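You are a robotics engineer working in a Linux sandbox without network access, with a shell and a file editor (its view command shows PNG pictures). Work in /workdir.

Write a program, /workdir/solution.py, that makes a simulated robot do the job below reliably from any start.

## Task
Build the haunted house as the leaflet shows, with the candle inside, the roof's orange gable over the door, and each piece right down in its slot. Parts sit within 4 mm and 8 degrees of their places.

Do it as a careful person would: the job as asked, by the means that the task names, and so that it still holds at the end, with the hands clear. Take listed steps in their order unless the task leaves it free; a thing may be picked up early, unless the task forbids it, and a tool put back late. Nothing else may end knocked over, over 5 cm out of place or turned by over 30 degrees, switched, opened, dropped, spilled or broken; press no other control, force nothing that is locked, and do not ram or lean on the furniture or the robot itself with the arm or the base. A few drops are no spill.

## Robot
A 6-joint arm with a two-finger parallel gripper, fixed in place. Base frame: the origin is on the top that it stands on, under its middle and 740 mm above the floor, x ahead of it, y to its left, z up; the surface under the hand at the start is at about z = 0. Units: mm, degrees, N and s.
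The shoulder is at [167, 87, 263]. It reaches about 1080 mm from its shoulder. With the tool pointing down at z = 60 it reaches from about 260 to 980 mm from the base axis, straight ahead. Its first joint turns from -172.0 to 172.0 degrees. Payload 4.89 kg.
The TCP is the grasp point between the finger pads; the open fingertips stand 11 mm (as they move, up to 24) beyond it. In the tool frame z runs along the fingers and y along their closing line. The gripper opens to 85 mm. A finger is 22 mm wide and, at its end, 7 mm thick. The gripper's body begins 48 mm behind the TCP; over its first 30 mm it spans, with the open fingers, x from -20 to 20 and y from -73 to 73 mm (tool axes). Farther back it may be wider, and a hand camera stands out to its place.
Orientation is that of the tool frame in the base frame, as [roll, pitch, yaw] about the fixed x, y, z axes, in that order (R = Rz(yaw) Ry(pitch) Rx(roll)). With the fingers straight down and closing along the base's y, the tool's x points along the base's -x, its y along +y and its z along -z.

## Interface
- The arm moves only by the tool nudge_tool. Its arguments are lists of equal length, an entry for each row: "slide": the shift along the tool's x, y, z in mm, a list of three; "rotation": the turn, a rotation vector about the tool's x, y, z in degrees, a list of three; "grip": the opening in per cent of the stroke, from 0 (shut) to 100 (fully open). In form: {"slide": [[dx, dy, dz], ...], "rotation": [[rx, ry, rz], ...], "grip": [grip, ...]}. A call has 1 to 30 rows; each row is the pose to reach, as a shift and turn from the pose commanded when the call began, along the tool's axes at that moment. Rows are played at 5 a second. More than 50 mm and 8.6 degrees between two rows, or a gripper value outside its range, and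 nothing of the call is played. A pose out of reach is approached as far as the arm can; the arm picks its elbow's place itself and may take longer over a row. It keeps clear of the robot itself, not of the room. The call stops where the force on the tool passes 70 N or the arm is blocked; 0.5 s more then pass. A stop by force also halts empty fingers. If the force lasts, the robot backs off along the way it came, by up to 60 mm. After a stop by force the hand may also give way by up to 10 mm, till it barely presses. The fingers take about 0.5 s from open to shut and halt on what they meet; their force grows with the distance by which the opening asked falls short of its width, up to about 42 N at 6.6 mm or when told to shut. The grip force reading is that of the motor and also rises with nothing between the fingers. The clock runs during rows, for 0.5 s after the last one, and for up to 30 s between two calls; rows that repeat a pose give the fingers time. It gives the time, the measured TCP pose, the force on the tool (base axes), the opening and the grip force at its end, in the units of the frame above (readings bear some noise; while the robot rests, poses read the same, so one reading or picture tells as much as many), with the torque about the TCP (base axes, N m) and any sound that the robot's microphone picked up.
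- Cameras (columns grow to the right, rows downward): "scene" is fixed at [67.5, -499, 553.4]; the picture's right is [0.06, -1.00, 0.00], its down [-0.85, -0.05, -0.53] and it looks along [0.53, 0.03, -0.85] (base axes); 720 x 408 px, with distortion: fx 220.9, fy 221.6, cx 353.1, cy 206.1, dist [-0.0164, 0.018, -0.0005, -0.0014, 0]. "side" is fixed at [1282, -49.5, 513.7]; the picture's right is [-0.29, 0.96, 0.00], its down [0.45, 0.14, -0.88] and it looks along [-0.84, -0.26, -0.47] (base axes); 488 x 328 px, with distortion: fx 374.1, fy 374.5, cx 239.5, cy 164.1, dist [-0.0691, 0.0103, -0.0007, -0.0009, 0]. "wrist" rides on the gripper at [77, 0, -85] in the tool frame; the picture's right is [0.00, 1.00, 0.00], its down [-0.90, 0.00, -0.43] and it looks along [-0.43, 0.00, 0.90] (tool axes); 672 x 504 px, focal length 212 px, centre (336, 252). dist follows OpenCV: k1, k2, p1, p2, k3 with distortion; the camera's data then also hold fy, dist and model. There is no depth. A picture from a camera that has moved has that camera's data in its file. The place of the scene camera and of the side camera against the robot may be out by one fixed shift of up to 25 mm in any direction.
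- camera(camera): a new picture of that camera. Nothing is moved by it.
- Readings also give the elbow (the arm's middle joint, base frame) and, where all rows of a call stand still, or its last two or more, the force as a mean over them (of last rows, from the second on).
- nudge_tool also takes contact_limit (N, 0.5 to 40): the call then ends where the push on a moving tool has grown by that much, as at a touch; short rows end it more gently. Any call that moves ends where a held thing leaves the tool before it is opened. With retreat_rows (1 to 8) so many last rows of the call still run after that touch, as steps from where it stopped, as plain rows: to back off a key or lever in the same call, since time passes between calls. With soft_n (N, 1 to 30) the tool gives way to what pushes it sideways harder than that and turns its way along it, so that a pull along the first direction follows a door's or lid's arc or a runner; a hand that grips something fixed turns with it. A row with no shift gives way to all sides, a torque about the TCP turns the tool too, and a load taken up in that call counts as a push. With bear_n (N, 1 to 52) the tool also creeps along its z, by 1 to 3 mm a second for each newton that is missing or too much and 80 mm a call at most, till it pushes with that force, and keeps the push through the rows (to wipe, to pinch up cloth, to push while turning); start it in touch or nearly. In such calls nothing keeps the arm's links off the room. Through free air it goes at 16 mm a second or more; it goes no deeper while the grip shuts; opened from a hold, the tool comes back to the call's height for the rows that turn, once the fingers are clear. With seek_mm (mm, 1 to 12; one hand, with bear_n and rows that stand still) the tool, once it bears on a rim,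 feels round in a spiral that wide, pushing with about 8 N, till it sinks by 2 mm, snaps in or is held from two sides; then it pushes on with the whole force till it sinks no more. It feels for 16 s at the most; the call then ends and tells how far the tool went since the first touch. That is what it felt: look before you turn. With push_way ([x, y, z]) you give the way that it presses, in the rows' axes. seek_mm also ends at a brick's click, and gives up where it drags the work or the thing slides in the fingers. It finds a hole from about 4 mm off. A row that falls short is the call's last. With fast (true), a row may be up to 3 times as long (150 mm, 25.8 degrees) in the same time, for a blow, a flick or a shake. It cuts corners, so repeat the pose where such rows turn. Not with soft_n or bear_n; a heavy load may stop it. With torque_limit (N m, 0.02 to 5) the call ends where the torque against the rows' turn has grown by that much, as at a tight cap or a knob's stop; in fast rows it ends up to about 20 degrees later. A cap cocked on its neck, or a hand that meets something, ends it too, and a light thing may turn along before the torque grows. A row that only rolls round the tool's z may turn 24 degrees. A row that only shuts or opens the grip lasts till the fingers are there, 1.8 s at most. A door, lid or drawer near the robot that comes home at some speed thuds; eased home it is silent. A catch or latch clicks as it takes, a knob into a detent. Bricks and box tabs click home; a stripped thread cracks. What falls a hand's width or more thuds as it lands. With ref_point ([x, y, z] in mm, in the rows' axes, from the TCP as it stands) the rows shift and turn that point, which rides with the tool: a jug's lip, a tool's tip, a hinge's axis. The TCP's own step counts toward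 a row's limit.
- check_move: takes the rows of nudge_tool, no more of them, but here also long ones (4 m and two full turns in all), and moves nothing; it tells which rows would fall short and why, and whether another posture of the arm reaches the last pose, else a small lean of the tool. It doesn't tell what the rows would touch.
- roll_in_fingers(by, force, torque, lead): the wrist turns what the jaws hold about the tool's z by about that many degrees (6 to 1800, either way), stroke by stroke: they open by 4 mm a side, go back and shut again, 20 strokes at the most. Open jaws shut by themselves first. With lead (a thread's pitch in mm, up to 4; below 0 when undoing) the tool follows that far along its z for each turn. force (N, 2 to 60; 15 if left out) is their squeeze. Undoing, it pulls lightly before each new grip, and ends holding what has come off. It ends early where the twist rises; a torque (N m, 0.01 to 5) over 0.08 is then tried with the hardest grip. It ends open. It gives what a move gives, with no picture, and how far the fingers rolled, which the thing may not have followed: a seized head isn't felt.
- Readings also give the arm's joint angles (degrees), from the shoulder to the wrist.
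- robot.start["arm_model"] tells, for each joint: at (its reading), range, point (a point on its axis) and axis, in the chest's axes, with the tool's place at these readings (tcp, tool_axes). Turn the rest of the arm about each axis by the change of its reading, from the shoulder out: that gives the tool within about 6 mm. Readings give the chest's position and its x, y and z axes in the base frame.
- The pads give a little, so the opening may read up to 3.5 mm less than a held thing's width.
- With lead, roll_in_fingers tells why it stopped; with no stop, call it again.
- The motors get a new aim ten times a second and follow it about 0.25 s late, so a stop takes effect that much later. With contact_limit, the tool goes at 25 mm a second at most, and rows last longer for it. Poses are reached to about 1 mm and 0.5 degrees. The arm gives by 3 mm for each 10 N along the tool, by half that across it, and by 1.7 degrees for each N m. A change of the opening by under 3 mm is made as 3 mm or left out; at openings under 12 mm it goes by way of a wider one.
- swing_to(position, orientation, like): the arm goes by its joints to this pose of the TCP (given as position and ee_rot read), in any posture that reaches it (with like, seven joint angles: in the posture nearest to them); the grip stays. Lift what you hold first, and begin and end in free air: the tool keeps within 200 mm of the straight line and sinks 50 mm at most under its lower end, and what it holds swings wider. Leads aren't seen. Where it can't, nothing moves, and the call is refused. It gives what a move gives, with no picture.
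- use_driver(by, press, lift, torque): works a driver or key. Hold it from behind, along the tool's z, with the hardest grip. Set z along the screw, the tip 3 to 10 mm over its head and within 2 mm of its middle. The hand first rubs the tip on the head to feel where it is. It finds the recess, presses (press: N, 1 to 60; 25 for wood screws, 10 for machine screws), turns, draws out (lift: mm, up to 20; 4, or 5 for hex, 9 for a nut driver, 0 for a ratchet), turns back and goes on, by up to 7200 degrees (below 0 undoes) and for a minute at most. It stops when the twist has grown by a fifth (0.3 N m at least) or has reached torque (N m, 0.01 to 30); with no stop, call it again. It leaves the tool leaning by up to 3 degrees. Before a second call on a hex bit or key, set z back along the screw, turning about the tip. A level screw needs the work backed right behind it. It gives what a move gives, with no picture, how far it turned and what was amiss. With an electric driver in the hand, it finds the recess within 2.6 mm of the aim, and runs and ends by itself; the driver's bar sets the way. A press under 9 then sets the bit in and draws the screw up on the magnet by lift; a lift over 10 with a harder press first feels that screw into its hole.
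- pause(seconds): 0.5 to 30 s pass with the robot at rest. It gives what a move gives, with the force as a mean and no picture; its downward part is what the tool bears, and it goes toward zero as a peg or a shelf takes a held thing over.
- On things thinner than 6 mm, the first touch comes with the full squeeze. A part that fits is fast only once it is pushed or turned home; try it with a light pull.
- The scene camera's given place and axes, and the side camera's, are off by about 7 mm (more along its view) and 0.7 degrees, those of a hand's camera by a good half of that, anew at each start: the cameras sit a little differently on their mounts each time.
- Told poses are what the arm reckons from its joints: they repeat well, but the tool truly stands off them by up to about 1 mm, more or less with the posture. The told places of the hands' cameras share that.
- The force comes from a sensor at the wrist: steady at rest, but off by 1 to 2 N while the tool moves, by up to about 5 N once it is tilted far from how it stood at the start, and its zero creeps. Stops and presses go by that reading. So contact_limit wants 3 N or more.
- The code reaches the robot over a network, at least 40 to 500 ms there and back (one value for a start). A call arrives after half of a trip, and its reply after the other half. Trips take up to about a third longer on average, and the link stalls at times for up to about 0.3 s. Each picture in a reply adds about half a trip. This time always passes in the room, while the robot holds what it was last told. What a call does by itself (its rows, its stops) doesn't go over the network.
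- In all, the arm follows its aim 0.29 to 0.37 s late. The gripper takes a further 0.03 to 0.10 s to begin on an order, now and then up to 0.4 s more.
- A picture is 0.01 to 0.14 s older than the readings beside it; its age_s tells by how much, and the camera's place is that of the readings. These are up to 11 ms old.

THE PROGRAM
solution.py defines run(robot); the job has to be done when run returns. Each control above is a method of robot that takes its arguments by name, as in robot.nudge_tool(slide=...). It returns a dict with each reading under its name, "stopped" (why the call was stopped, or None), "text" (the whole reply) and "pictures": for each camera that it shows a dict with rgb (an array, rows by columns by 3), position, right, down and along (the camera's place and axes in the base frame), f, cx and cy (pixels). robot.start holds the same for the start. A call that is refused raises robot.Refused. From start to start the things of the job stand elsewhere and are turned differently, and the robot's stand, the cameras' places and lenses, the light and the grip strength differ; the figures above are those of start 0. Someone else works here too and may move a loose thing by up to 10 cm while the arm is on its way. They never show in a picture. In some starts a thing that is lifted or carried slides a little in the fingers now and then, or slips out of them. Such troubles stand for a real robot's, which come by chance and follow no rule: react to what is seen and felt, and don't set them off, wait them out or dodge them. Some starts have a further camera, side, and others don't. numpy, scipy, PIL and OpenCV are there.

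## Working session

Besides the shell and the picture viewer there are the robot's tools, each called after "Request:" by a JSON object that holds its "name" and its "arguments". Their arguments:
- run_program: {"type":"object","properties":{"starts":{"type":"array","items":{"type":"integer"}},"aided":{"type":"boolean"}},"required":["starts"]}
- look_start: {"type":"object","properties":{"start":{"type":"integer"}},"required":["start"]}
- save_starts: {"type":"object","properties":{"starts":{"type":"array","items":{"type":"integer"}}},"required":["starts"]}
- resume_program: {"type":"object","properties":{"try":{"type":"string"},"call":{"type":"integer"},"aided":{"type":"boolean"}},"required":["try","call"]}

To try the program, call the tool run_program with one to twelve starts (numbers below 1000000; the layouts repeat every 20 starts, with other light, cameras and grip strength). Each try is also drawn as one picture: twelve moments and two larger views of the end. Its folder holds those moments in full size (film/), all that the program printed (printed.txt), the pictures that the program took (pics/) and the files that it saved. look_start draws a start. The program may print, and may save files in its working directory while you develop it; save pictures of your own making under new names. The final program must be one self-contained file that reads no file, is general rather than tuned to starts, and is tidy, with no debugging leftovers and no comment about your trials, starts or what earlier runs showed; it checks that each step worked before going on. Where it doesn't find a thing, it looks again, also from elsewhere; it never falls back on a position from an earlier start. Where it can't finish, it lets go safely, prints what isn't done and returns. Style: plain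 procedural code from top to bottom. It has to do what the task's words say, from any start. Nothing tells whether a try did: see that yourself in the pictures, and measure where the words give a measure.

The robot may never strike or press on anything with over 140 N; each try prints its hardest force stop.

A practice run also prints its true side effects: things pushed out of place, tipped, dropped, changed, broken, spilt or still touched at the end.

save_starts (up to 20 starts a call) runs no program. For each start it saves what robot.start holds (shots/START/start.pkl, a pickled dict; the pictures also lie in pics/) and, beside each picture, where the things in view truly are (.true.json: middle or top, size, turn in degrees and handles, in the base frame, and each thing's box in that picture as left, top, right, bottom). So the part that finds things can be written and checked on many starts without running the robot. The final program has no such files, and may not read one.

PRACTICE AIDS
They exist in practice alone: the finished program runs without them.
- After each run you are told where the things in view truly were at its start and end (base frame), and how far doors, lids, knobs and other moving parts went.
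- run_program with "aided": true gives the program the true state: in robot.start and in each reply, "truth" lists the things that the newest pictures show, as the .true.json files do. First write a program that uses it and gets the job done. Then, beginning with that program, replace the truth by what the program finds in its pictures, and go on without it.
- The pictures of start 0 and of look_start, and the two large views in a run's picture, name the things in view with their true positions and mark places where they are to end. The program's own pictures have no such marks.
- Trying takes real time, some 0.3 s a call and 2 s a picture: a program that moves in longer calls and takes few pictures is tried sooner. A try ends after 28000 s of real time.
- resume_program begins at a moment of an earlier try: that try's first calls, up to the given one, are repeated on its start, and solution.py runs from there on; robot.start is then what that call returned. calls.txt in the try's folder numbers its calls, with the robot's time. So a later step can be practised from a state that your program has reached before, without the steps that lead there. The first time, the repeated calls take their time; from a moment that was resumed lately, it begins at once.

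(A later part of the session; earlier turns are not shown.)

```bash
cd /workdir && sed -n 860,1290p solution.py
```

```text
    lean = axis / max(norm(axis), 1e-9) * (180 - slant(pose))
    yaw = heading(turn(*-lean) @ pose)
    joints = posture(cell, pose)
    return np.array([*pose[:3, 3], *lean, yaw + 360 * round((180 + joints.first - joints.last - yaw) / 360)])


def path(cell, stops, step=45.0, swing=8.0, start=None):
    """Poses that lead through the stops in short steps."""
    poses, here = [], unwound(cell, cell.tool if start is None else start)
    for stop in stops:
        way = unwound(cell, stop) - here
        count = int(max(1, np.ceil(norm(way[:3]) / step), np.ceil((norm(way[3:6]) + abs(way[6])) / swing)))
        for point in here + np.outer(np.arange(1, count + 1) / count, way):
            poses.append(shift(*point[:3]) @ turn(*point[3:6]) @ turn(z=point[6]) @ FLIP)
        here = here + way
    return poses


def as_rows(cell, poses):
    """The rows for these poses; turns are counted on past half a circle."""
    steps, turns = [inv(cell.tool) @ pose for pose in poses], [np.zeros(3)]
    for step in steps:
        short = rotation_vector(step)
        long = short * (1 - 360 / max(norm(short), 1e-9))
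        turns.append(long if norm(short) > 10 and norm(long - turns[-1]) < norm(short - turns[-1]) else short)
    return dict(slide=[step[:3, 3].tolist() for step in steps], rotation=np.array(turns[1:]).tolist(),
                grip=[cell.opening / 85 * 100] * len(steps))


def reachable(cell, stops):
    """Asks the robot whether the arm can go through these poses."""
    poses = next(rows for size in (1, 2, 4) if len(rows := path(cell, stops, 120 * size, 35 * size)) <= 30)
    try:
        return "would fall short" not in cell.robot.check_move(**as_rows(cell, poses))
    except cell.robot.Refused:
        return False


def riders(cell, bearer):
    return [piece for piece in cell.pieces if piece.on is not None and piece.on[0] is bearer]


def lose(cell, piece, pose):
    """Notes that a piece, with any that it bears, has gone from this pose; likeliest it has fallen straight down."""
    for rider in riders(cell, piece):
        lose(cell, rider, rider.pose)
    piece.pose, piece.on, piece.done, piece.likely = None, None, False, pose
    while clearance(placed(piece, piece.likely), surroundings(cell), 3) > 2.5:
        piece.likely = shift(z=-3) @ piece.likely


def play(cell, poses, touch=None):
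    """Moves through the poses; with `touch` only until the tool pushes that hard. Tells if it got there."""
    options = {} if touch is None else {"contact_limit": touch}
    for first in range(0, len(poses), 30):
        rows = poses[first:first + 30]
        try:
            reply = cell.robot.nudge_tool(**as_rows(cell, rows), **options)
        except cell.robot.Refused as refusal:
            raise Setback(f"the robot refused a move ({refusal})") from refusal
        cell.measured, cell.push = tool_pose(reply), reply["wrist_force"][2]
        cell.width, cell.squeeze = reply["gripper_width"], reply["grip_force"]
        cell.troubled |= "thud" in reply["text"]
        miss = inv(rows[-1]) @ cell.measured
        # The arm rests a little off its aim, so the aim is only drawn part of the way to the reading.
        share = 0.4 if norm(miss[:3, 3]) < 1.2 and not reply["stopped"] else 1.0
        cell.tool = rows[-1] @ shift(*share * miss[:3, 3]) @ turn(*share * rotation_vector(miss))
        if cell.held is not None and cell.width < cell.opening + 2:
            piece, cell.held = cell.held, None
            lose(cell, piece, cell.measured @ cell.hold)
            raise Setback(f"the {piece.name} slipped out of the fingers")
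        if reply["stopped"] or norm(miss[:3, 3]) > 5:
            return False
    return True


def go(cell, stops, step=45.0):
    """Moves through the stops; if something is in the way, steps back from it."""
    poses = [cell.tool, *path(cell, stops, step)]
    if not play(cell, poses[1:] + poses[-1:]):
        reached = np.argmin([norm(pose[:3, 3] - cell.tool[:3, 3]) for pose in poses])
        play(cell, path(cell, [poses[max(reached - 1, 0)]], 10))
        raise Setback("the arm was stopped on its way")


def set_fingers(cell, opening):
    cell.opening = min(opening, 85)
    play(cell, [cell.tool])


def at_height(pose, height):
    return shift(z=height - pose[2, 3]) @ pose


def surroundings(cell, *left_out):
    return [item for item in cell.things
            if item.pose is not None and all(item is not other for other in (*left_out, cell.held))]


def room(cell, pose, opening, enough=30.0):
    """The gap that the arm, with what it holds, would have at this pose."""
    movers = [placed(hand(round(opening)), pose)]
    if cell.held is not None:
        movers.append(placed(cell.held, pose @ cell.hold))
    others = surroundings(cell) + [placed(piece, piece.likely) for piece in cell.pieces if piece.likely is not None]
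    return min(arm_room(cell, pose) + 10, *(clearance(mover, others, enough) for mover in movers))


def route(cell, goal, opening):
    """The lowest way up, across and down to the goal that clears everything; None if there is none."""
    for margin, rising in ((22, True), (22, False), (8, True), (8, False)):
        lowest, refusals = max(cell.tool[2, 3] * rising, goal[2, 3]), 0
        for height in np.arange(lowest, max(lowest, 340) + 1, 15):
            stops = [at_height(cell.tool, height) if rising else cell.tool, at_height(goal, height), goal]
            across = path(cell, stops[1:2], 35, 15, stops[0])
            if refusals < 3 and all(room(cell, pose, opening, margin) >= margin for pose in stops[:1] + across[::-1]):
                if reachable(cell, stops):
                    return stops
                refusals += 1
    return None


def edge_away(cell):
    """If the empty hand is hemmed in, shifts it a little the way that gives it most room."""
    if cell.held is None and room(cell, cell.tool, cell.width) < 12:
        poses = [shift(*way) @ cell.tool for way in product((0, -20, 20), (0, -20, 20), (20, 0))]
        play(cell, path(cell, [max(poses, key=lambda pose: room(cell, pose, cell.width))], 10), touch=6)


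def travel(cell, goal, opening=None):
    """Goes to the goal, by way of the middle of the table if the direct way is barred."""
    opening = cell.width if opening is None else min(opening, 85)
    stops = route(cell, goal, max(opening, cell.width))
    if stops is None:
        edge_away(cell)
        detour = route(cell, cell.rest, cell.width)
        if detour is not None:
            go(cell, detour)
            stops = route(cell, goal, max(opening, cell.width))
    if stops is None:
        raise NoWay("there is no clear way for the arm")
    if cell.held is None and abs(opening - cell.opening) > 1:
        go(cell, stops[:1])
        cell.opening = opening
    go(cell, stops)


# ---------------------------------------------------------------- finding things

def take_view(cell):
    picture = cell.robot.camera(camera="wrist")
    picture = picture["pictures"]["wrist"]
    gripper = placed(jaws(round(cell.width)), camera_pose(picture) @ inv(cell.camera))
    return make_view(picture, cell.mount, cell.tint, gripper)


def viewpoint(cell, target, azimuth, slope, distance):
    """The tool pose from which the camera looks down at the target, past the fingers."""
    aim = shift(*target) @ turn(z=azimuth) @ turn(y=slope) @ shift(z=distance)
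    return aim @ FLIP @ turn(y=18) @ shift(*-cell.camera[:3, 3])


def look_from(cell, candidates, count):
    """Takes pictures from the first few candidates that are free, within reach and well apart."""
    views, used = [], []
    for azimuth, pose in candidates:
        if len(views) == count:
            break
        if any(abs((azimuth - other + 180) % 360 - 180) < 55 for other in used):
            continue
        if not within_range(cell, pose) or room(cell, pose, 85) < 30:
            continue
        if not reachable(cell, [at_height(pose, max(pose[2, 3], cell.tool[2, 3])), pose]):
            continue
        with suppress(NoWay):
            travel(cell, pose, 85)
            views.append(take_view(cell))
            used.append(azimuth)
    if not views:
        raise NoWay("there is no place to look from")
    return views


def look_over(cell, target, count=2, distance=330):
    """Pictures of a stretch of the table."""
    front = heading(cell.plinth.pose) - 90
    return look_from(cell, [(front + side, viewpoint(cell, target, front + side, 25, distance + extra))
                            for extra in (0, 70, 140) for side in (0, 75, -75, 135, -135, 180)], count)


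def look_at(cell, item, pose, count=2):
    """Close pictures of a thing, from the sides that show most of it against a clear background."""
    target, others, rated = moved(pose, item.middle), surroundings(cell, item), []
    blank = SimpleNamespace(focal=1.0, centre=np.full(2, 100.0), size=np.full(2, 200))
    for side, slope, distance in product(range(0, 360, 30), (40, 22), (235, 310)):
        azimuth = heading(cell.board.pose) + side
        tool = viewpoint(cell, target, azimuth, slope, distance)
        blank.pose, blank.focal = tool @ cell.camera, 40.0
        eye, points = blank.pose[:3, 3], moved(pose, seen_edges(item, pose, blank, others)[0])
        seen = len(points) - 0.8 * hidden(lookalikes(item, others), 2 * points - eye, eye).sum()
        facing = abs((eye - target) @ pose[:3, 1]) / distance
        effort = abs(unwound(cell, tool)[6] - unwound(cell, cell.tool)[6])
        rated.append((seen * (0.5 + facing) / distance / (1 + effort / 400), azimuth, tool))
    rated.sort(key=lambda entry: -entry[0])
    return look_from(cell, [entry[1:] for entry in rated], count)


def find_plinth(cell):
    """Finds the plinth from above, and on it measures how the camera sits on the hand."""
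    plinth = cell.plinth
    go(cell, [at_height(cell.tool, max(cell.tool[2, 3], 340))])
    for x, y in ((540, -130), (520, 200), (420, -400), (720, -100), (350, 400)):
        pose = shift(x, y, 340) @ turn(z=180) @ FLIP @ turn(y=10)
        if not reachable(cell, [pose]):
            continue
        travel(cell, pose, 85)
        views = [take_view(cell)]
        found = search(plinth, (x, y), 560, views, [], tumbled=False)
        if not found or found[0][0] < 0.3:
            continue
        plinth.pose = cell.board.pose = cell.leaflet.pose = found[0][1]
        follow(cell)
        cell.rest = plinth.pose @ shift(0, -30, 300) @ turn(z=-90) @ FLIP
        for aside, side, slope, distance in ((40, 90, 30, 310), (60, 0, 5, 230), (0, 0, 42, 290), (-60, 0, 15, 250),
                                             (-30, -90, 32, 330)):
            target, azimuth = moved(plinth.pose, np.array([aside, 0, PLINTH_TOP])), heading(plinth.pose) - 90 + side
            views += look_from(cell, [(azimuth, viewpoint(cell, target, azimuth + veer, slope, distance + extra))
                                      for extra in (0, 50) for veer in (0, -25, 25, -50, 50)], 1)
        cell.mount, fit = calibrate(plinth, views)
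        if fit > 0.6:
            cell.tint, cell.off_centre = colour_cast(plinth, views), off_centre(views)
            for view in views:
                view.rgb /= cell.tint
            return views
        for item in (plinth, cell.board, cell.leaflet, *cell.pieces):
            item.pose = None
        cell.mount = np.eye(4)
    raise Setback("the plinth was not found")


def find_board(cell, views):
    """Measures the board by its rim and its holders; the plinth stands in its middle."""
    board = cell.board
    board.pose = cell.plinth.pose
    for target in ((-290, -60, 20), (250, 40, 20)):
        views = views + look_over(cell, moved(board.pose, np.array(target)))
    board.pose, fit = refine(board, board.pose, views, surroundings(cell, board), SLIDING, (10, 6, 3, 2, 1.5))
    if fit < 0.4:
        raise Setback("the board was not found")
    cell.leaflet.pose = board.pose
    follow(cell)
    return views


def follow(cell):
    """Pieces that sit in a holder or a seat go where its bearer has been seen to go."""
    for piece in cell.pieces:
        if piece.on is not None and piece.on[0].pose is not None:
            piece.pose = piece.on[0].pose @ piece.on[1]


def update(cell, item, views):
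    """Measures a bearer anew where the pictures show enough of it; tells whether they do."""
    others = surroundings(cell, item) + ([placed(cell.held, cell.measured @ cell.hold)] if cell.held else [])
    if edges_in_view(item, views, others) < 80:
        return True
    pose, fit = max((refine(item, item.pose, views, others, SLIDING, reaches)
                     for reaches in ((2, 1.5, 1.5), (9, 5, 3, 2, 1.5))), key=lambda result: result[1])
    if fit > 0.5:
        item.pose = pose
        follow(cell)
    return fit > 0.5


def gable_to_front(cell, pose):
    """Looks at an end of the roof; returns its pose, turned round if need be so that its front is orange."""
    target = moved(pose, np.array([0, 0, 58.0]))
    ways = [heading(pose) + end + veer for veer in (0, 25, -25, 45, -45) for end in (-90, 90)]
    ways.sort(key=lambda way: abs((way - heading(cell.board.pose) + 270) % 360 - 180) > 100)
    view, = look_from(cell, [(way, viewpoint(cell, target, way, slope, 270)) for slope in (45, 33) for way in ways], 1)
    side = np.sign((view.pose[:3, 3] - target) @ pose[:3, 1])
    points = moved(pose, np.array([[x, 58 * side, z] for x in (-6, 0, 6) for z in (56, 61)]))
    red, green, blue = np.median(sample(view.rgb, project(view, points)[None])[0], axis=0) + 5
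    orange = red > 1.45 * green and red > 2 * blue
    return pose if orange == (side < 0) else pose @ turn(z=180)


def slots_for(cell, piece):
    """A piece's seat and its holders, each as a bearer and a pose on it, in every way round that fits."""
    slots = [(piece.base, piece.seat)] + [(cell.board, holder) for holder in piece.holders]
    return [(bearer, slot @ twin) for bearer, slot in slots if bearer.pose is not None for twin in piece.alike]


def slot_at(cell, piece, pose):
    """The seat or holder that a piece at this pose is right down in, if any; a flat one may lean a little."""
    for bearer, slot in slots_for(cell, piece):
        distance, angle = apart(piece, pose, bearer.pose @ slot)
        if piece.flat:
            distance = min(distance, norm((pose - bearer.pose @ slot)[:3, 3]) + 0.7)
        if distance < 3.2 and (slant(pose) if piece.name == "candle" else angle) < 6.5:
            return bearer, slot
    return None


def settled(cell, piece, pose, views):
    """A loose piece's pose, made level if the pictures allow that it lies flat, and not sunk into the floor."""
    others = surroundings(cell, piece)
    if piece.flat and abs(pose[2, 1]) > 0.96:
        tilt = np.degrees(np.cross(pose[:3, 1] * np.sign(pose[2, 1]), [0, 0, 1]))
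        level, middle = adjusted(pose, piece.middle, [0, 0, 0, *tilt]), moved(pose, piece.middle)
        level = shift(z=floor_heights(others, middle[None])[0] + THICK / 2 - middle[2]) @ level
        level, fit = refine(piece, level, views, others, SLIDING)
        if fit > agreement(piece, pose, views, others) - 0.06 and clearance(placed(piece, level), others, 3) > -1.5:
            return level
    sunk = -clearance(placed(piece, pose), [cell.board, cell.plinth], 5)
    return refine(piece, shift(z=sunk - 0.5) @ pose, views, others, SLIDING)[0] if 1 < sunk < 4 else pose


def confirm(cell, piece, pose):
    """Looks closely at where a piece should be; keeps its pose and returns True if it is there."""
    piece.pose = pose
    views = look_at(cell, piece, pose)
    if piece.base.pose is not None and distance_to(piece.base, pose[None, :3, 3])[0] < 30:
        update(cell, piece.base, views)
    others = surroundings(cell, piece)
    pose, fit = refine(piece, piece.pose, views, others, ROCKING)
    if fit < 0.45 or piece.on is None:
        trust = 0.1 if fit > 0.28 and piece.on is not None and slot_at(cell, piece, pose) else 0.01
        for _, other_pose in search(piece, moved(pose, piece.middle), 110, views, others)[:1]:
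            rival = refine(piece, other_pose, views, others, ROCKING)
            pose, fit = rival if rival[1] > fit + trust else (pose, fit + trust)
    paint, slot = painted_share(piece, pose, views, others), slot_at(cell, piece, pose)
    if fit < 0.36 or (slot is None and (fit < 0.42 or paint < 0.04 or fit + paint < 0.57)):
        return False
    if apart(piece, pose, piece.pose)[0] > 30:
        piece.on = None
        return confirm(cell, piece, pose)
    if slot is None:
        pose = settled(cell, piece, pose, views)
    if piece.name == "roof":
        pose = gable_to_front(cell, pose)
        slot = slot_at(cell, piece, pose)
    piece.pose, piece.on, piece.likely = pose, slot, None
    for rider in riders(cell, piece):
        if agreement(rider, pose @ rider.on[1], views, [piece]) < 0.25:
            lose(cell, rider, rider.pose)
    follow(cell)
    if slot is not None:
        piece.pose = slot[0].pose @ slot[1]
        if slot[0] is cell.board:
            piece.pose = refine(piece, piece.pose, views, others, NUDGED)[0]
    return True


def look_for(cell, piece, place):
    """Searches a stretch of the table for a piece; tells whether it was found."""
    views, others = look_over(cell, place, 3), surroundings(cell)
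    found = search(piece, place, 260, views, others)
    occupants = surroundings(cell, cell.board, cell.plinth, piece.base)
    slots = [bearer.pose @ slot for bearer, slot in slots_for(cell, piece)
             if clearance(placed(piece, bearer.pose @ slot), occupants, 3) > -2]
    hunches = [refine(piece, slot, views, others, NUDGED)[::-1] for slot in slots]
    slots = [slot for slot in slots[::len(piece.alike)] if slant(slot) < 5 and norm(slot[:2, 3] - place[:2]) < 200]
    if piece.flat and slots:
        hunches += search_along(piece, slots, views, others)[:1]
    if piece.likely is not None:
        hunches.append(refine(piece, piece.likely, views, others, ROCKING, (8, 5, 3, 2, 1.5))[::-1])
    for fit, pose in hunches:
        if fit > max(found[0][0] if found else 0, 0.45) and painted_share(piece, pose, views, others) > 0.3:
            found.insert(0, (fit, pose))
    return bool(found) and found[0][0] > 0.3 and confirm(cell, piece, found[0][1])


def hunt(cell, piece, stretches=None):
    """Searches so many stretches of the table for a piece, beginning where it is likeliest."""
    places = np.array([[-290, 60], [270, 60], [0, -110], [-290, -140], [0, 120], [200, -140], [-480, 40], [-100, -300]])
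    if piece.likely is not None:
        near = np.clip(moved(inv(cell.board.pose) @ piece.likely, piece.middle)[:2], places.min(axis=0), (400, 150))
        places = [near, *places[np.argsort(norm(places - near, axis=1))]]
    for x, y in places[:stretches]:
        with suppress(NoWay):
            if look_for(cell, piece, moved(cell.board.pose, np.array([x, y, 0.0]))):
                return True
        piece.pose = piece.on = None
    return False


def find(cell, piece):
    """Makes sure where a piece is: where it was, else near there, else anywhere on the table."""
    if (last := piece.pose) is not None:
        with suppress(NoWay):
            if confirm(cell, piece, last):
                return
        lose(cell, piece, last)
    if not hunt(cell, piece):
        raise Stuck(f"the {piece.name} was not found")


def survey(cell, views):
    """A first guess at the loose pieces, so that the hand keeps clear of them."""
    for piece in cell.pieces:
        if piece.on is None:
            found = search(piece, cell.board.pose[:2, 3], 560, views[-6:], surroundings(cell), tumbled=False)
            if found and found[0][0] > 0.3:
                piece.pose = found[0][1]


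def inspect(cell):
    """Looks over the house; pieces that are not seen where they were seated count as not done."""
    views = look_over(cell, moved(cell.plinth.pose, np.array([0, 0, 70.0])), 3)
    if not update(cell, cell.plinth, views):
        found = search(cell.plinth, cell.plinth.pose[:2, 3], 260, views, [], tumbled=False)
        if found and found[0][0] > 0.4:
            cell.plinth.pose = found[0][1]
            follow(cell)
        elif agreement(cell.plinth, cell.plinth.pose, views, surroundings(cell, cell.plinth)) < 0.2:
            raise Setback("the plinth is no longer seen on the board")
    for piece in cell.pieces:
        others = surroundings(cell, piece)
        if piece.done and edges_in_view(piece, views, others) > 0.45 * len(piece.edges):
            pose, fit = refine(piece, piece.pose, views, others, NUDGED)
            piece.done = fit > 0.36 and slot_at(cell, piece, pose) is not None


# ---------------------------------------------------------------- planning a move

SPREAD = 13         # how much wider than a piece the fingers open
STANDOFF = 75       # how far along its axis the hand comes in and draws back
UP = np.array([0, 0, 16.0])
```

```bash
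cd /workdir && sed -n 1290,1700p solution.py
```

```text
def free_spot(cell, piece):
    """The place on the table in front of the board that is farthest from other things and from the arm's foot."""
    def space(spot):
        point, others = spot[None, :3, 3] + [0, 0, 20], surroundings(cell, piece, cell.board, cell.plinth)
        from_foot = norm((point[0] - cell.arm.shoulder)[:2]) - 150
        return min(150, from_foot, *(distance_to(item, point)[0] for item in others))

    return max((cell.board.pose @ shift(x, -230) for x in (-20, -120, -220, 60)), key=space)


def places_for(cell, piece):
    """Where a piece can be set down: in its seat, in an empty holder, or on the table."""
    others, places = surroundings(cell, piece, cell.board), []
    for bearer, slot in slots_for(cell, piece):
        pose = bearer.pose @ slot
        if bearer is piece.base:
            places.append(SimpleNamespace(on=(bearer, slot), pose=pose, cost=50 * piece.flat * len(places)))
        elif all(clearance(placed(piece, shift(z=z) @ pose), others, 4) >= 4 for z in (0, 40)):
            places.append(SimpleNamespace(on=(bearer, slot), pose=pose, cost=150))
    spot = free_spot(cell, piece)
    return places + [SimpleNamespace(on=None, pose=spot @ turn(z=z) @ rest,
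                                     cost=380 if piece.flat and abs(rest[2, 1]) < 0.5 else 220)
                     for z in range(0, 360, 45) for rest in piece.rests]


def awkwardness(cell, pose, grip):
    """A cost for leaning the hand, for a sloping jaw line and for winding the wrist."""
    tool = pose @ grip.pose
    if not within_range(cell, tool):
        return np.inf
    lean = 180 - slant(tool)
    return grip.cost / 2 + lean + lean ** 2 / 80 + 60 * abs(tool[2, 1]) + 0.15 * abs(posture(cell, tool).last)


def lifting(way, step):
    """Shifts along a way out, and from its end straight up."""
    return [shift(*way * share) for share in (0.3, 0.6)] + [shift(z=rise) @ shift(*way) for rise in range(0, 180, step)]


def ways_out(cell, piece):
    """The moves after which a piece can be lifted: straight up or, from under something, to a side."""
    others = surroundings(cell, piece)
    depth = -min(gap_between(placed(piece, shift(z=z) @ piece.pose), [cell.board, cell.plinth], 5) for z in (0, 5))
    slotted = piece.on is not None or depth > 4
    sideways = [moved(turn(z=side) @ turn(y=slope), np.array([0, 0, length]))
                for length in (20, 45, 80) for slope in (45, 78) for side in range(0, 360, 45)]
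    for margin in (6, 2.5):
        needs = [gap_between(piece, [item], margin) - 1.5 for item in others]

        def free(way):
            return all(gap_between(placed(piece, move @ piece.pose), [item], margin) > need
                       for move in lifting(way, 12) for item, need in zip(others, needs))

        if slotted or free(UP):
            return [UP]
        if ways := list(islice(filter(free, sideways), 5)):
            return ways
    raise Stuck(f"the {piece.name} is caught under something")


def lifting_room(cell, piece, tool, width, way):
    """The least gap round the shut hand as it takes a piece out this way."""
    others, moves = surroundings(cell, piece), [np.eye(4), *lifting(way, 30)[1:]]
    return min(clearance(placed(hand(round(width)), move @ tool), others, 8) for move in moves)


def grip_room(cell, piece, pose, grip):
    """The least gap round the hand as it comes in, shuts on a piece at this pose, and lifts it."""
    tool, others = shift(z=grip.sink) @ pose @ grip.pose, surroundings(cell, piece)
    wide, picking = hand(round(min(grip.width + SPREAD, 85))), pose is piece.pose
    if grip.sink and picking and abs(pose[2, 1]) < 0.5:
        return 0.0
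    least = min(arm_room(cell, tool @ shift(z=-back)) for back in (0, STANDOFF)) + 3
    for back, rise in ((0, 0), (10, 0), (25, 0), (45, 0), (STANDOFF, 0), (STANDOFF, 40), (STANDOFF, 80)):
        if least > 0:
            least = min(least, clearance(placed(wide, shift(z=rise) @ tool @ shift(z=-back)), others, 8))
    for back in (0, 15, 35):
        if least > 0:
            body = placed(wide, grip.pose @ shift(z=-back))
            least = min(least, gap_between(body, [placed(piece, np.eye(4))], 8) + 2)
    if least > 0:
        ways = piece.ways if picking else [UP]
        least = min(least, max(lifting_room(cell, piece, tool, grip.width, way) for way in ways))
    return least


def tightness(cell, piece, pose, grip):
    """A cost for a tight fit round the hand; infinite if it has no room."""
    gap = grip_room(cell, piece, pose, grip)
    return np.inf if gap < 1.2 else 15 * max(5.5 - gap, 0) ** 2


def remoteness(cell, piece, pose, grip):
    """No cost if the arm can bring the hand to this grip and away again, else an infinite one."""
    tool = pose @ grip.pose
    back = tool @ shift(z=-STANDOFF)
    stops = [at_height(back, max(250, back[2, 3])), back, shift(z=-4) @ tool, shift(z=60) @ tool]
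    return 0 if reachable(cell, stops) or reachable(cell, [cell.rest, *stops]) else np.inf


def cheapest_moves(costs, places, goals):
    """The cheapest chain of (place, grip, next place) from the last place to one of the first `goals`."""
    value = np.array([0 if i < goals else np.inf for i in range(len(places))])
    extra = np.array([place.cost for place in places])
    for _ in range(4):
        onward = costs + (value + extra)[:, None]
        value = np.minimum(value, (costs + onward.min(axis=0)).min(axis=1))
    onward, here, moves = costs + (value + extra)[:, None], len(places) - 1, []
    while here >= goals and np.isfinite(value[here]):
        grip = (costs[here] + onward.min(axis=0)).argmin()
        moves.append((here, grip, onward[:, grip].argmin()))
        here = moves[-1][2]
    return moves


def next_move(cell, piece):
    """The grip to take, and where to set the piece down, on the best way to its seat; None for anywhere."""
    places = places_for(cell, piece) + [SimpleNamespace(on=piece.on, pose=piece.pose, cost=1000)]
    costs = np.array([[awkwardness(cell, place.pose, grip) for grip in piece.grips] for place in places])
    costs[np.ix_([place.on is not None for place in places], [not grip.exact for grip in piece.grips])] = np.inf
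    bites = np.array([[*(grip.pose @ shift(z=fingertip(grip.width)))[:3, 3], grip.width] for grip in piece.grips])
    for tried in piece.tried:
        costs[-1] += 30 * (norm(bites - bites[tried], axis=1) < 12)
        costs[-1, tried] += 50
    piece.ways, tested = ways_out(cell, piece), set()
    while True:
        moves = cheapest_moves(costs, places, len(piece.alike)) or [(len(places) - 1, costs[-1].argmin(), None)]
        _, grip, target = moves[0]
        if costs[-1, grip] == np.inf:
            raise Stuck(f"no grip reaches the {piece.name}")
        # The slow tests are only made for the best plan so far, which may then give way to another.
        untested = [(test, place, way) for test in (tightness, remoteness) for start, way, end in moves
                    for place in (start, end) if place is not None and (test, place, way) not in tested]
        if not untested:
            return grip, None if target is None else places[target]
        test, place, way = untested[0]
        tested.add(untested[0])
        costs[place, way] += test(cell, piece, places[place].pose, piece.grips[way])


# ---------------------------------------------------------------- handling the pieces

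def from_the_tool(view):
    """The same view in the tool's frame."""
    return SimpleNamespace(**{**vars(view), "pose": inv(view.gripper.pose) @ view.pose,
                              "gripper": placed(view.gripper, np.eye(4))})


def slide_in_fingers(view, points, normals, down):
    """The shift and turn between the pads that bring these edges onto the picture; downward is likeliest."""
    shifts = np.array([[x, 0.0, z] for x in range(-30, 31) for z in range(-10, 41)])
    fall = np.maximum(shifts @ down, 0)
    doubt = 0.003 * fall + 0.015 * norm(shifts - np.outer(fall, down), axis=1)
    # Edges along and across the picture count alike, however few there are of one kind.
    crosswise = abs(normals[:, 1]) > 0.7
    weights = 0.5 / np.where(crosswise, crosswise.sum(), (~crosswise).sum())
    maps, layers, results = edge_maps(view), direction_layers(*normals.T), []
    for angle in range(-30, 31, 2):
        local = moved(inv(view.pose), moved(turn(y=angle), points) + shifts[:, None])
        scores = maps[(layers, *nearest_pixels(view, *local.transpose(2, 0, 1)))] @ weights
        scores = scores - doubt - 0.008 * abs(angle)
        results.append((scores.max(), shift(*shifts[scores.argmax()]) @ turn(y=angle)))
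    return max(results, key=lambda result: result[0])[1]


def measure_hold(cell, view):
    """Sees whether the held piece has slid in the fingers; a sheet held by its faces shows too little for that."""
    hold, seen, points, normals = cell.as_gripped
    if len(points) > 5 and cell.width > THICK + 3:
        slid = slide_in_fingers(view, points, normals, -cell.tool[2, :3]) @ seen
        slid, fit = refine(cell.held, slid, [view], [], BETWEEN_PADS, (2, 1.5, 1.5))
        if fit > agreement(cell.held, cell.hold @ inv(hold) @ seen, [view], []) + 0.14:
            cell.hold = slid @ inv(seen) @ hold


def take_hold(cell, piece, grip):
    """Goes in by feel, shuts the fingers, checks what they hold, and lifts it a little."""
    tool, unloaded = piece.pose @ grip.pose, cell.push
    way = max(piece.ways, key=lambda way: lifting_room(cell, piece, shift(z=grip.sink) @ tool, grip.width, way))
    if not play(cell, path(cell, [tool], 5), touch=6) and norm((inv(tool) @ cell.measured)[:3, 3]) > 2:
        raise Setback(f"the fingers met something near the {piece.name}")
    set_fingers(cell, grip.width - 12 if grip.width > 25 else 0)
    if not -3 < cell.width - grip.width < (2.5 if grip.width == THICK else 6):
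        raise Setback(f"the fingers did not get the {piece.name}")
    miss = inv(cell.measured) @ tool
    hold = shift(miss[0, 3], cell.off_centre, miss[2, 3]) @ turn(y=rotation_vector(miss)[1]) @ inv(grip.pose)
    view = from_the_tool(take_view(cell))
    seen, fit = refine(piece, hold, [view], [], BETWEEN_PADS, (2, 1.5, 1.5))
    if not piece.flat and fit < 0.3:
        raise Setback(f"the {piece.name} is not in the fingers as it should be")
    cell.held, cell.hold, piece.on = piece, hold, None
    cell.as_gripped = (hold, seen, *edges_as_seen(piece, hold, view)[1:])
    tool = cell.tool
    go(cell, [shift(*way) @ tool], 5)
    if unloaded - cell.push > 3:
        go(cell, [tool], 5)
        cell.held = None
        raise Setback(f"something hangs on the {piece.name}")


def pick_up(cell, piece, grip):
    """Takes a piece with this grip; if that fails, the open hand goes back the way it came."""
    before = piece.pose @ grip.pose @ shift(z=-STANDOFF)
    travel(cell, before, grip.width + SPREAD)
    if piece.on is None:
        pose, fit = refine(piece, piece.pose, [take_view(cell)], surroundings(cell, piece), NUDGED)
        if fit < 0.3 or apart(piece, pose, piece.pose)[0] > 3:
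            raise Setback(f"the {piece.name} is no longer where it was")
    try:
        take_hold(cell, piece, grip)
    except Setback:
        if cell.held is None:
            set_fingers(cell, max(cell.width, grip.width) + SPREAD)
            go(cell, [before], 15)
        raise


def lower(cell, tool, push):
    """Goes down by feel to a little below this pose; returns how far above it the tool has stayed."""
    play(cell, path(cell, [shift(z=-5 - push / 3) @ tool], 2), touch=push)
    return cell.measured[2, 3] - tool[2, 3]


def feel_hold(cell, piece):
    """Touches the held piece down on the bare board, to feel how far it has slid down in the fingers."""
    spots = moved(cell.board.pose, np.array(list(product(range(-400, 401, 40), range(-110, 151, 40), [BOARD_TOP]))))
    for spot in spots[np.argsort(norm(spots - cell.tool[:3, 3], axis=1))]:
        tool = shift(*spot) @ grounded(piece, cell.tool @ cell.hold) @ inv(cell.hold)
        if room(cell, shift(z=20) @ tool, cell.width) >= 19 and reachable(cell, [shift(z=150) @ tool, tool]):
            travel(cell, shift(z=45) @ tool)
            cell.hold = inv(tool) @ shift(z=-lower(cell, tool, 4)) @ tool @ cell.hold
            return go(cell, [shift(z=45) @ cell.tool], 10)


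def touch_down(cell, tool, push):
    """Lifts the held piece a little, moves it over this pose and lowers it by feel."""
    height = cell.tool[2, 3] + 5
    go(cell, [at_height(cell.tool, height), at_height(tool, height)], 10)
    return lower(cell, tool, push)


def find_slot(cell, pose, radius, count):
    """Tries the held piece lightly on a ring round this pose, then presses it in where it has sunk deepest."""
    offsets = [moved(turn(z=heading(pose) + 360 * i / count), np.array([radius, 0, 0])) for i in range(count)]
    tools, gaps = [shift(*offset) @ pose @ inv(cell.hold) for offset in offsets], []
    for tool in tools:
        gaps.append(touch_down(cell, tool, 5))
        if gaps[-1] < 1.5:
            return True
    return -3.5 < touch_down(cell, tools[np.argmin(gaps)], np.clip(cell.squeeze / 2, 7, 14)) < 4


def let_go(cell, piece, on):
    piece.pose, piece.on, cell.held = cell.measured @ cell.hold, on, None
    follow(cell)
    set_fingers(cell, cell.width + SPREAD)
    go(cell, [cell.tool @ shift(z=-STANDOFF)], 15)


def put_down(cell, piece, place):
    """Carries the held piece to a place, lowers it by feel, and lets go once it is right down."""
    rise = next(z for z in range(25, 400, 5)
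                if clearance(placed(piece, shift(z=z) @ place.pose), surroundings(cell), 12) >= 12) + 15
    for rings in ([(0, 1)], [(0, 1), (1.3, 4)], [(2, 8), (3.4, 8)]):
        if len(rings) > 1:
            feel_hold(cell, piece)
        travel(cell, shift(z=rise) @ place.pose @ inv(cell.hold))
        view = take_view(cell)
        measure_hold(cell, from_the_tool(view))
        if place.on is not None:
            if not update(cell, place.on[0], [view]) and place.on[0] is not cell.board:
                raise Setback(f"the {place.on[0].name} is not where it was")
            place.pose = place.on[0].pose @ place.on[1]
            if any(find_slot(cell, place.pose, *ring) for ring in rings):
                return let_go(cell, piece, place.on)
        elif lower(cell, place.pose @ inv(cell.hold), 4) < 8:
            return let_go(cell, piece, None)
        go(cell, [shift(z=rise) @ place.pose @ inv(cell.hold)], 10)
    raise Setback(f"the {piece.name} would not go down into its place")


def lay_down(cell, piece):
    """Sets the held piece down on the free table, as near to a steady stance as the grip allows."""
    spot, body, ways = free_spot(cell, piece), hand(round(min(cell.width + SPREAD, 85))), []
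    downs = np.array([rest[2, :3] for rest in piece.rests[:2 if piece.flat else None]])
    for yaw, lean, side in product(range(0, 360, 30), range(0, 61, 10), range(0, 360, 30)):
        attitude = turn(z=yaw + side) @ turn(y=lean) @ turn(z=-side) @ FLIP @ cell.hold
        tool = spot @ grounded(piece, attitude) @ inv(cell.hold)
        fall = max(-moved(tool, body.corners)[:, 2].min(), 0)
        tilt = np.degrees(np.arccos(np.clip((downs @ attitude[2, :3]).max(), -1, 1)))
        if within_range(cell, tool):
            ways.append((tilt + 2 * fall + 0.05 * abs(posture(cell, tool).last), shift(z=fall) @ tool))
    for _, tool in sorted(ways, key=lambda way: way[0]):
        stops = [shift(z=200) @ tool, tool, tool @ shift(z=-STANDOFF)]
        if room(cell, shift(z=40) @ tool, cell.width + SPREAD) > 25 and reachable(cell, stops):
            travel(cell, shift(z=40) @ tool)
            lower(cell, shift(z=-20) @ tool, 4)
            return let_go(cell, piece, None)
    raise Setback(f"there is no place to set the {piece.name} down")


def set_aside(cell, piece):
    """Sets the held piece down in a holder or on the table."""
    grip = SimpleNamespace(width=cell.width, pose=inv(cell.hold), cost=0, sink=4)
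    places = [place for place in places_for(cell, piece) if place.on is None or place.on[0] is cell.board]
    places.sort(key=lambda place: place.cost + awkwardness(cell, place.pose, grip))
    for place in places:
        if within_range(cell, place.pose @ grip.pose) and all(test(cell, piece, place.pose, grip) < np.inf
                                                              for test in (tightness, remoteness)):
            try:
                return put_down(cell, piece, place)
            except Setback:
                if cell.held is None:
                    raise
                break
    lay_down(cell, piece)


def work_on(cell, piece):
    """Finds a piece; unless it is seen in its seat, moves it there or a stage nearer."""
    find(cell, piece)
    piece.done = piece.on is not None and piece.on[0] is piece.base
    if not piece.done:
        grip, place = next_move(cell, piece)
        piece.tried.append(grip)
        pick_up(cell, piece, piece.grips[grip])
        if place is None:
            lay_down(cell, piece)
        else:
            put_down(cell, piece, place)


def take_stock(cell):
    """Frees the hand, looks for what has fallen, and then looks over the house."""
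    if cell.held is not None:
        set_aside(cell, cell.held)
    for piece in cell.pieces:
        if piece.pose is None and piece.likely is not None:
            hunt(cell, piece, 1)
    inspect(cell)
    cell.troubled = False


def next_piece(cell):
    """The first piece that can go on now; one that has failed again and again waits till the others are away."""
    ready = [piece for piece in cell.pieces if not piece.done and all(earlier.done for earlier in piece.after)]
    return min(ready, key=lambda piece: piece.tries // 15, default=None)


def build(cell):
    """Works through the leaflet, taking stock after every setback or thud, and at the end."""
    inspected, setbacks = False, 0
    while setbacks < 35:
        piece = next_piece(cell)
        try:
            if cell.troubled or (piece is None and not inspected):
                take_stock(cell)
                inspected = True
            elif piece is None or piece.tries >= 30:
                return
            else:
                inspected, piece.tries = False, piece.tries + 1
                work_on(cell, piece)
        except Setback as setback:
            print(f"Setback: {setback}.")
            cell.troubled, setbacks = True, setbacks + 1
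            if isinstance(setback, Stuck):
                piece.tries += 4


def withdraw(cell):
    """Ends with the hand empty and clear of the work."""
    with suppress(Setback):
        if cell.held is not None:
            set_aside(cell, cell.held)
    with suppress(Setback):
        if cell.held is not None:
            play(cell, path(cell, [at_height(cell.tool, 0)], 5), touch=4)
            let_go(cell, cell.held, None)
    with suppress(Setback):
        travel(cell, cell.rest)


def run(robot):
    plinth = make_plinth()
    tool = tool_pose(robot.start)
    cell = SimpleNamespace(robot=robot, arm=measure_arm(robot.start), tool=tool, measured=tool, rest=tool,
                           opening=85, width=85, squeeze=0, push=0, held=None, hold=None, as_gripped=None,
                           mount=np.eye(4), tint=1, off_centre=0, troubled=False,
                           camera=inv(tool) @ camera_pose(robot.start["pictures"]["wrist"]),
                           plinth=plinth, board=make_board(), leaflet=make_leaflet(), pieces=make_pieces(plinth))
    cell.things = [make_stand(), cell.board, cell.leaflet, plinth, *cell.pieces]
    for piece in cell.pieces:
        piece.on = (cell.board, piece.holders[0]) if piece.flat else None
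        piece.done, piece.tries, piece.tried, piece.likely = False, 0, [], None
    try:
        survey(cell, find_board(cell, find_plinth(cell)))
        build(cell)
    except Setback as setback:
        print(f"Stopping, because {setback}.")
    withdraw(cell)
    left = [piece.name for piece in cell.pieces if not piece.done]
    print(f"Not done: {', '.join(left)}." if left else "The house is built.")
```

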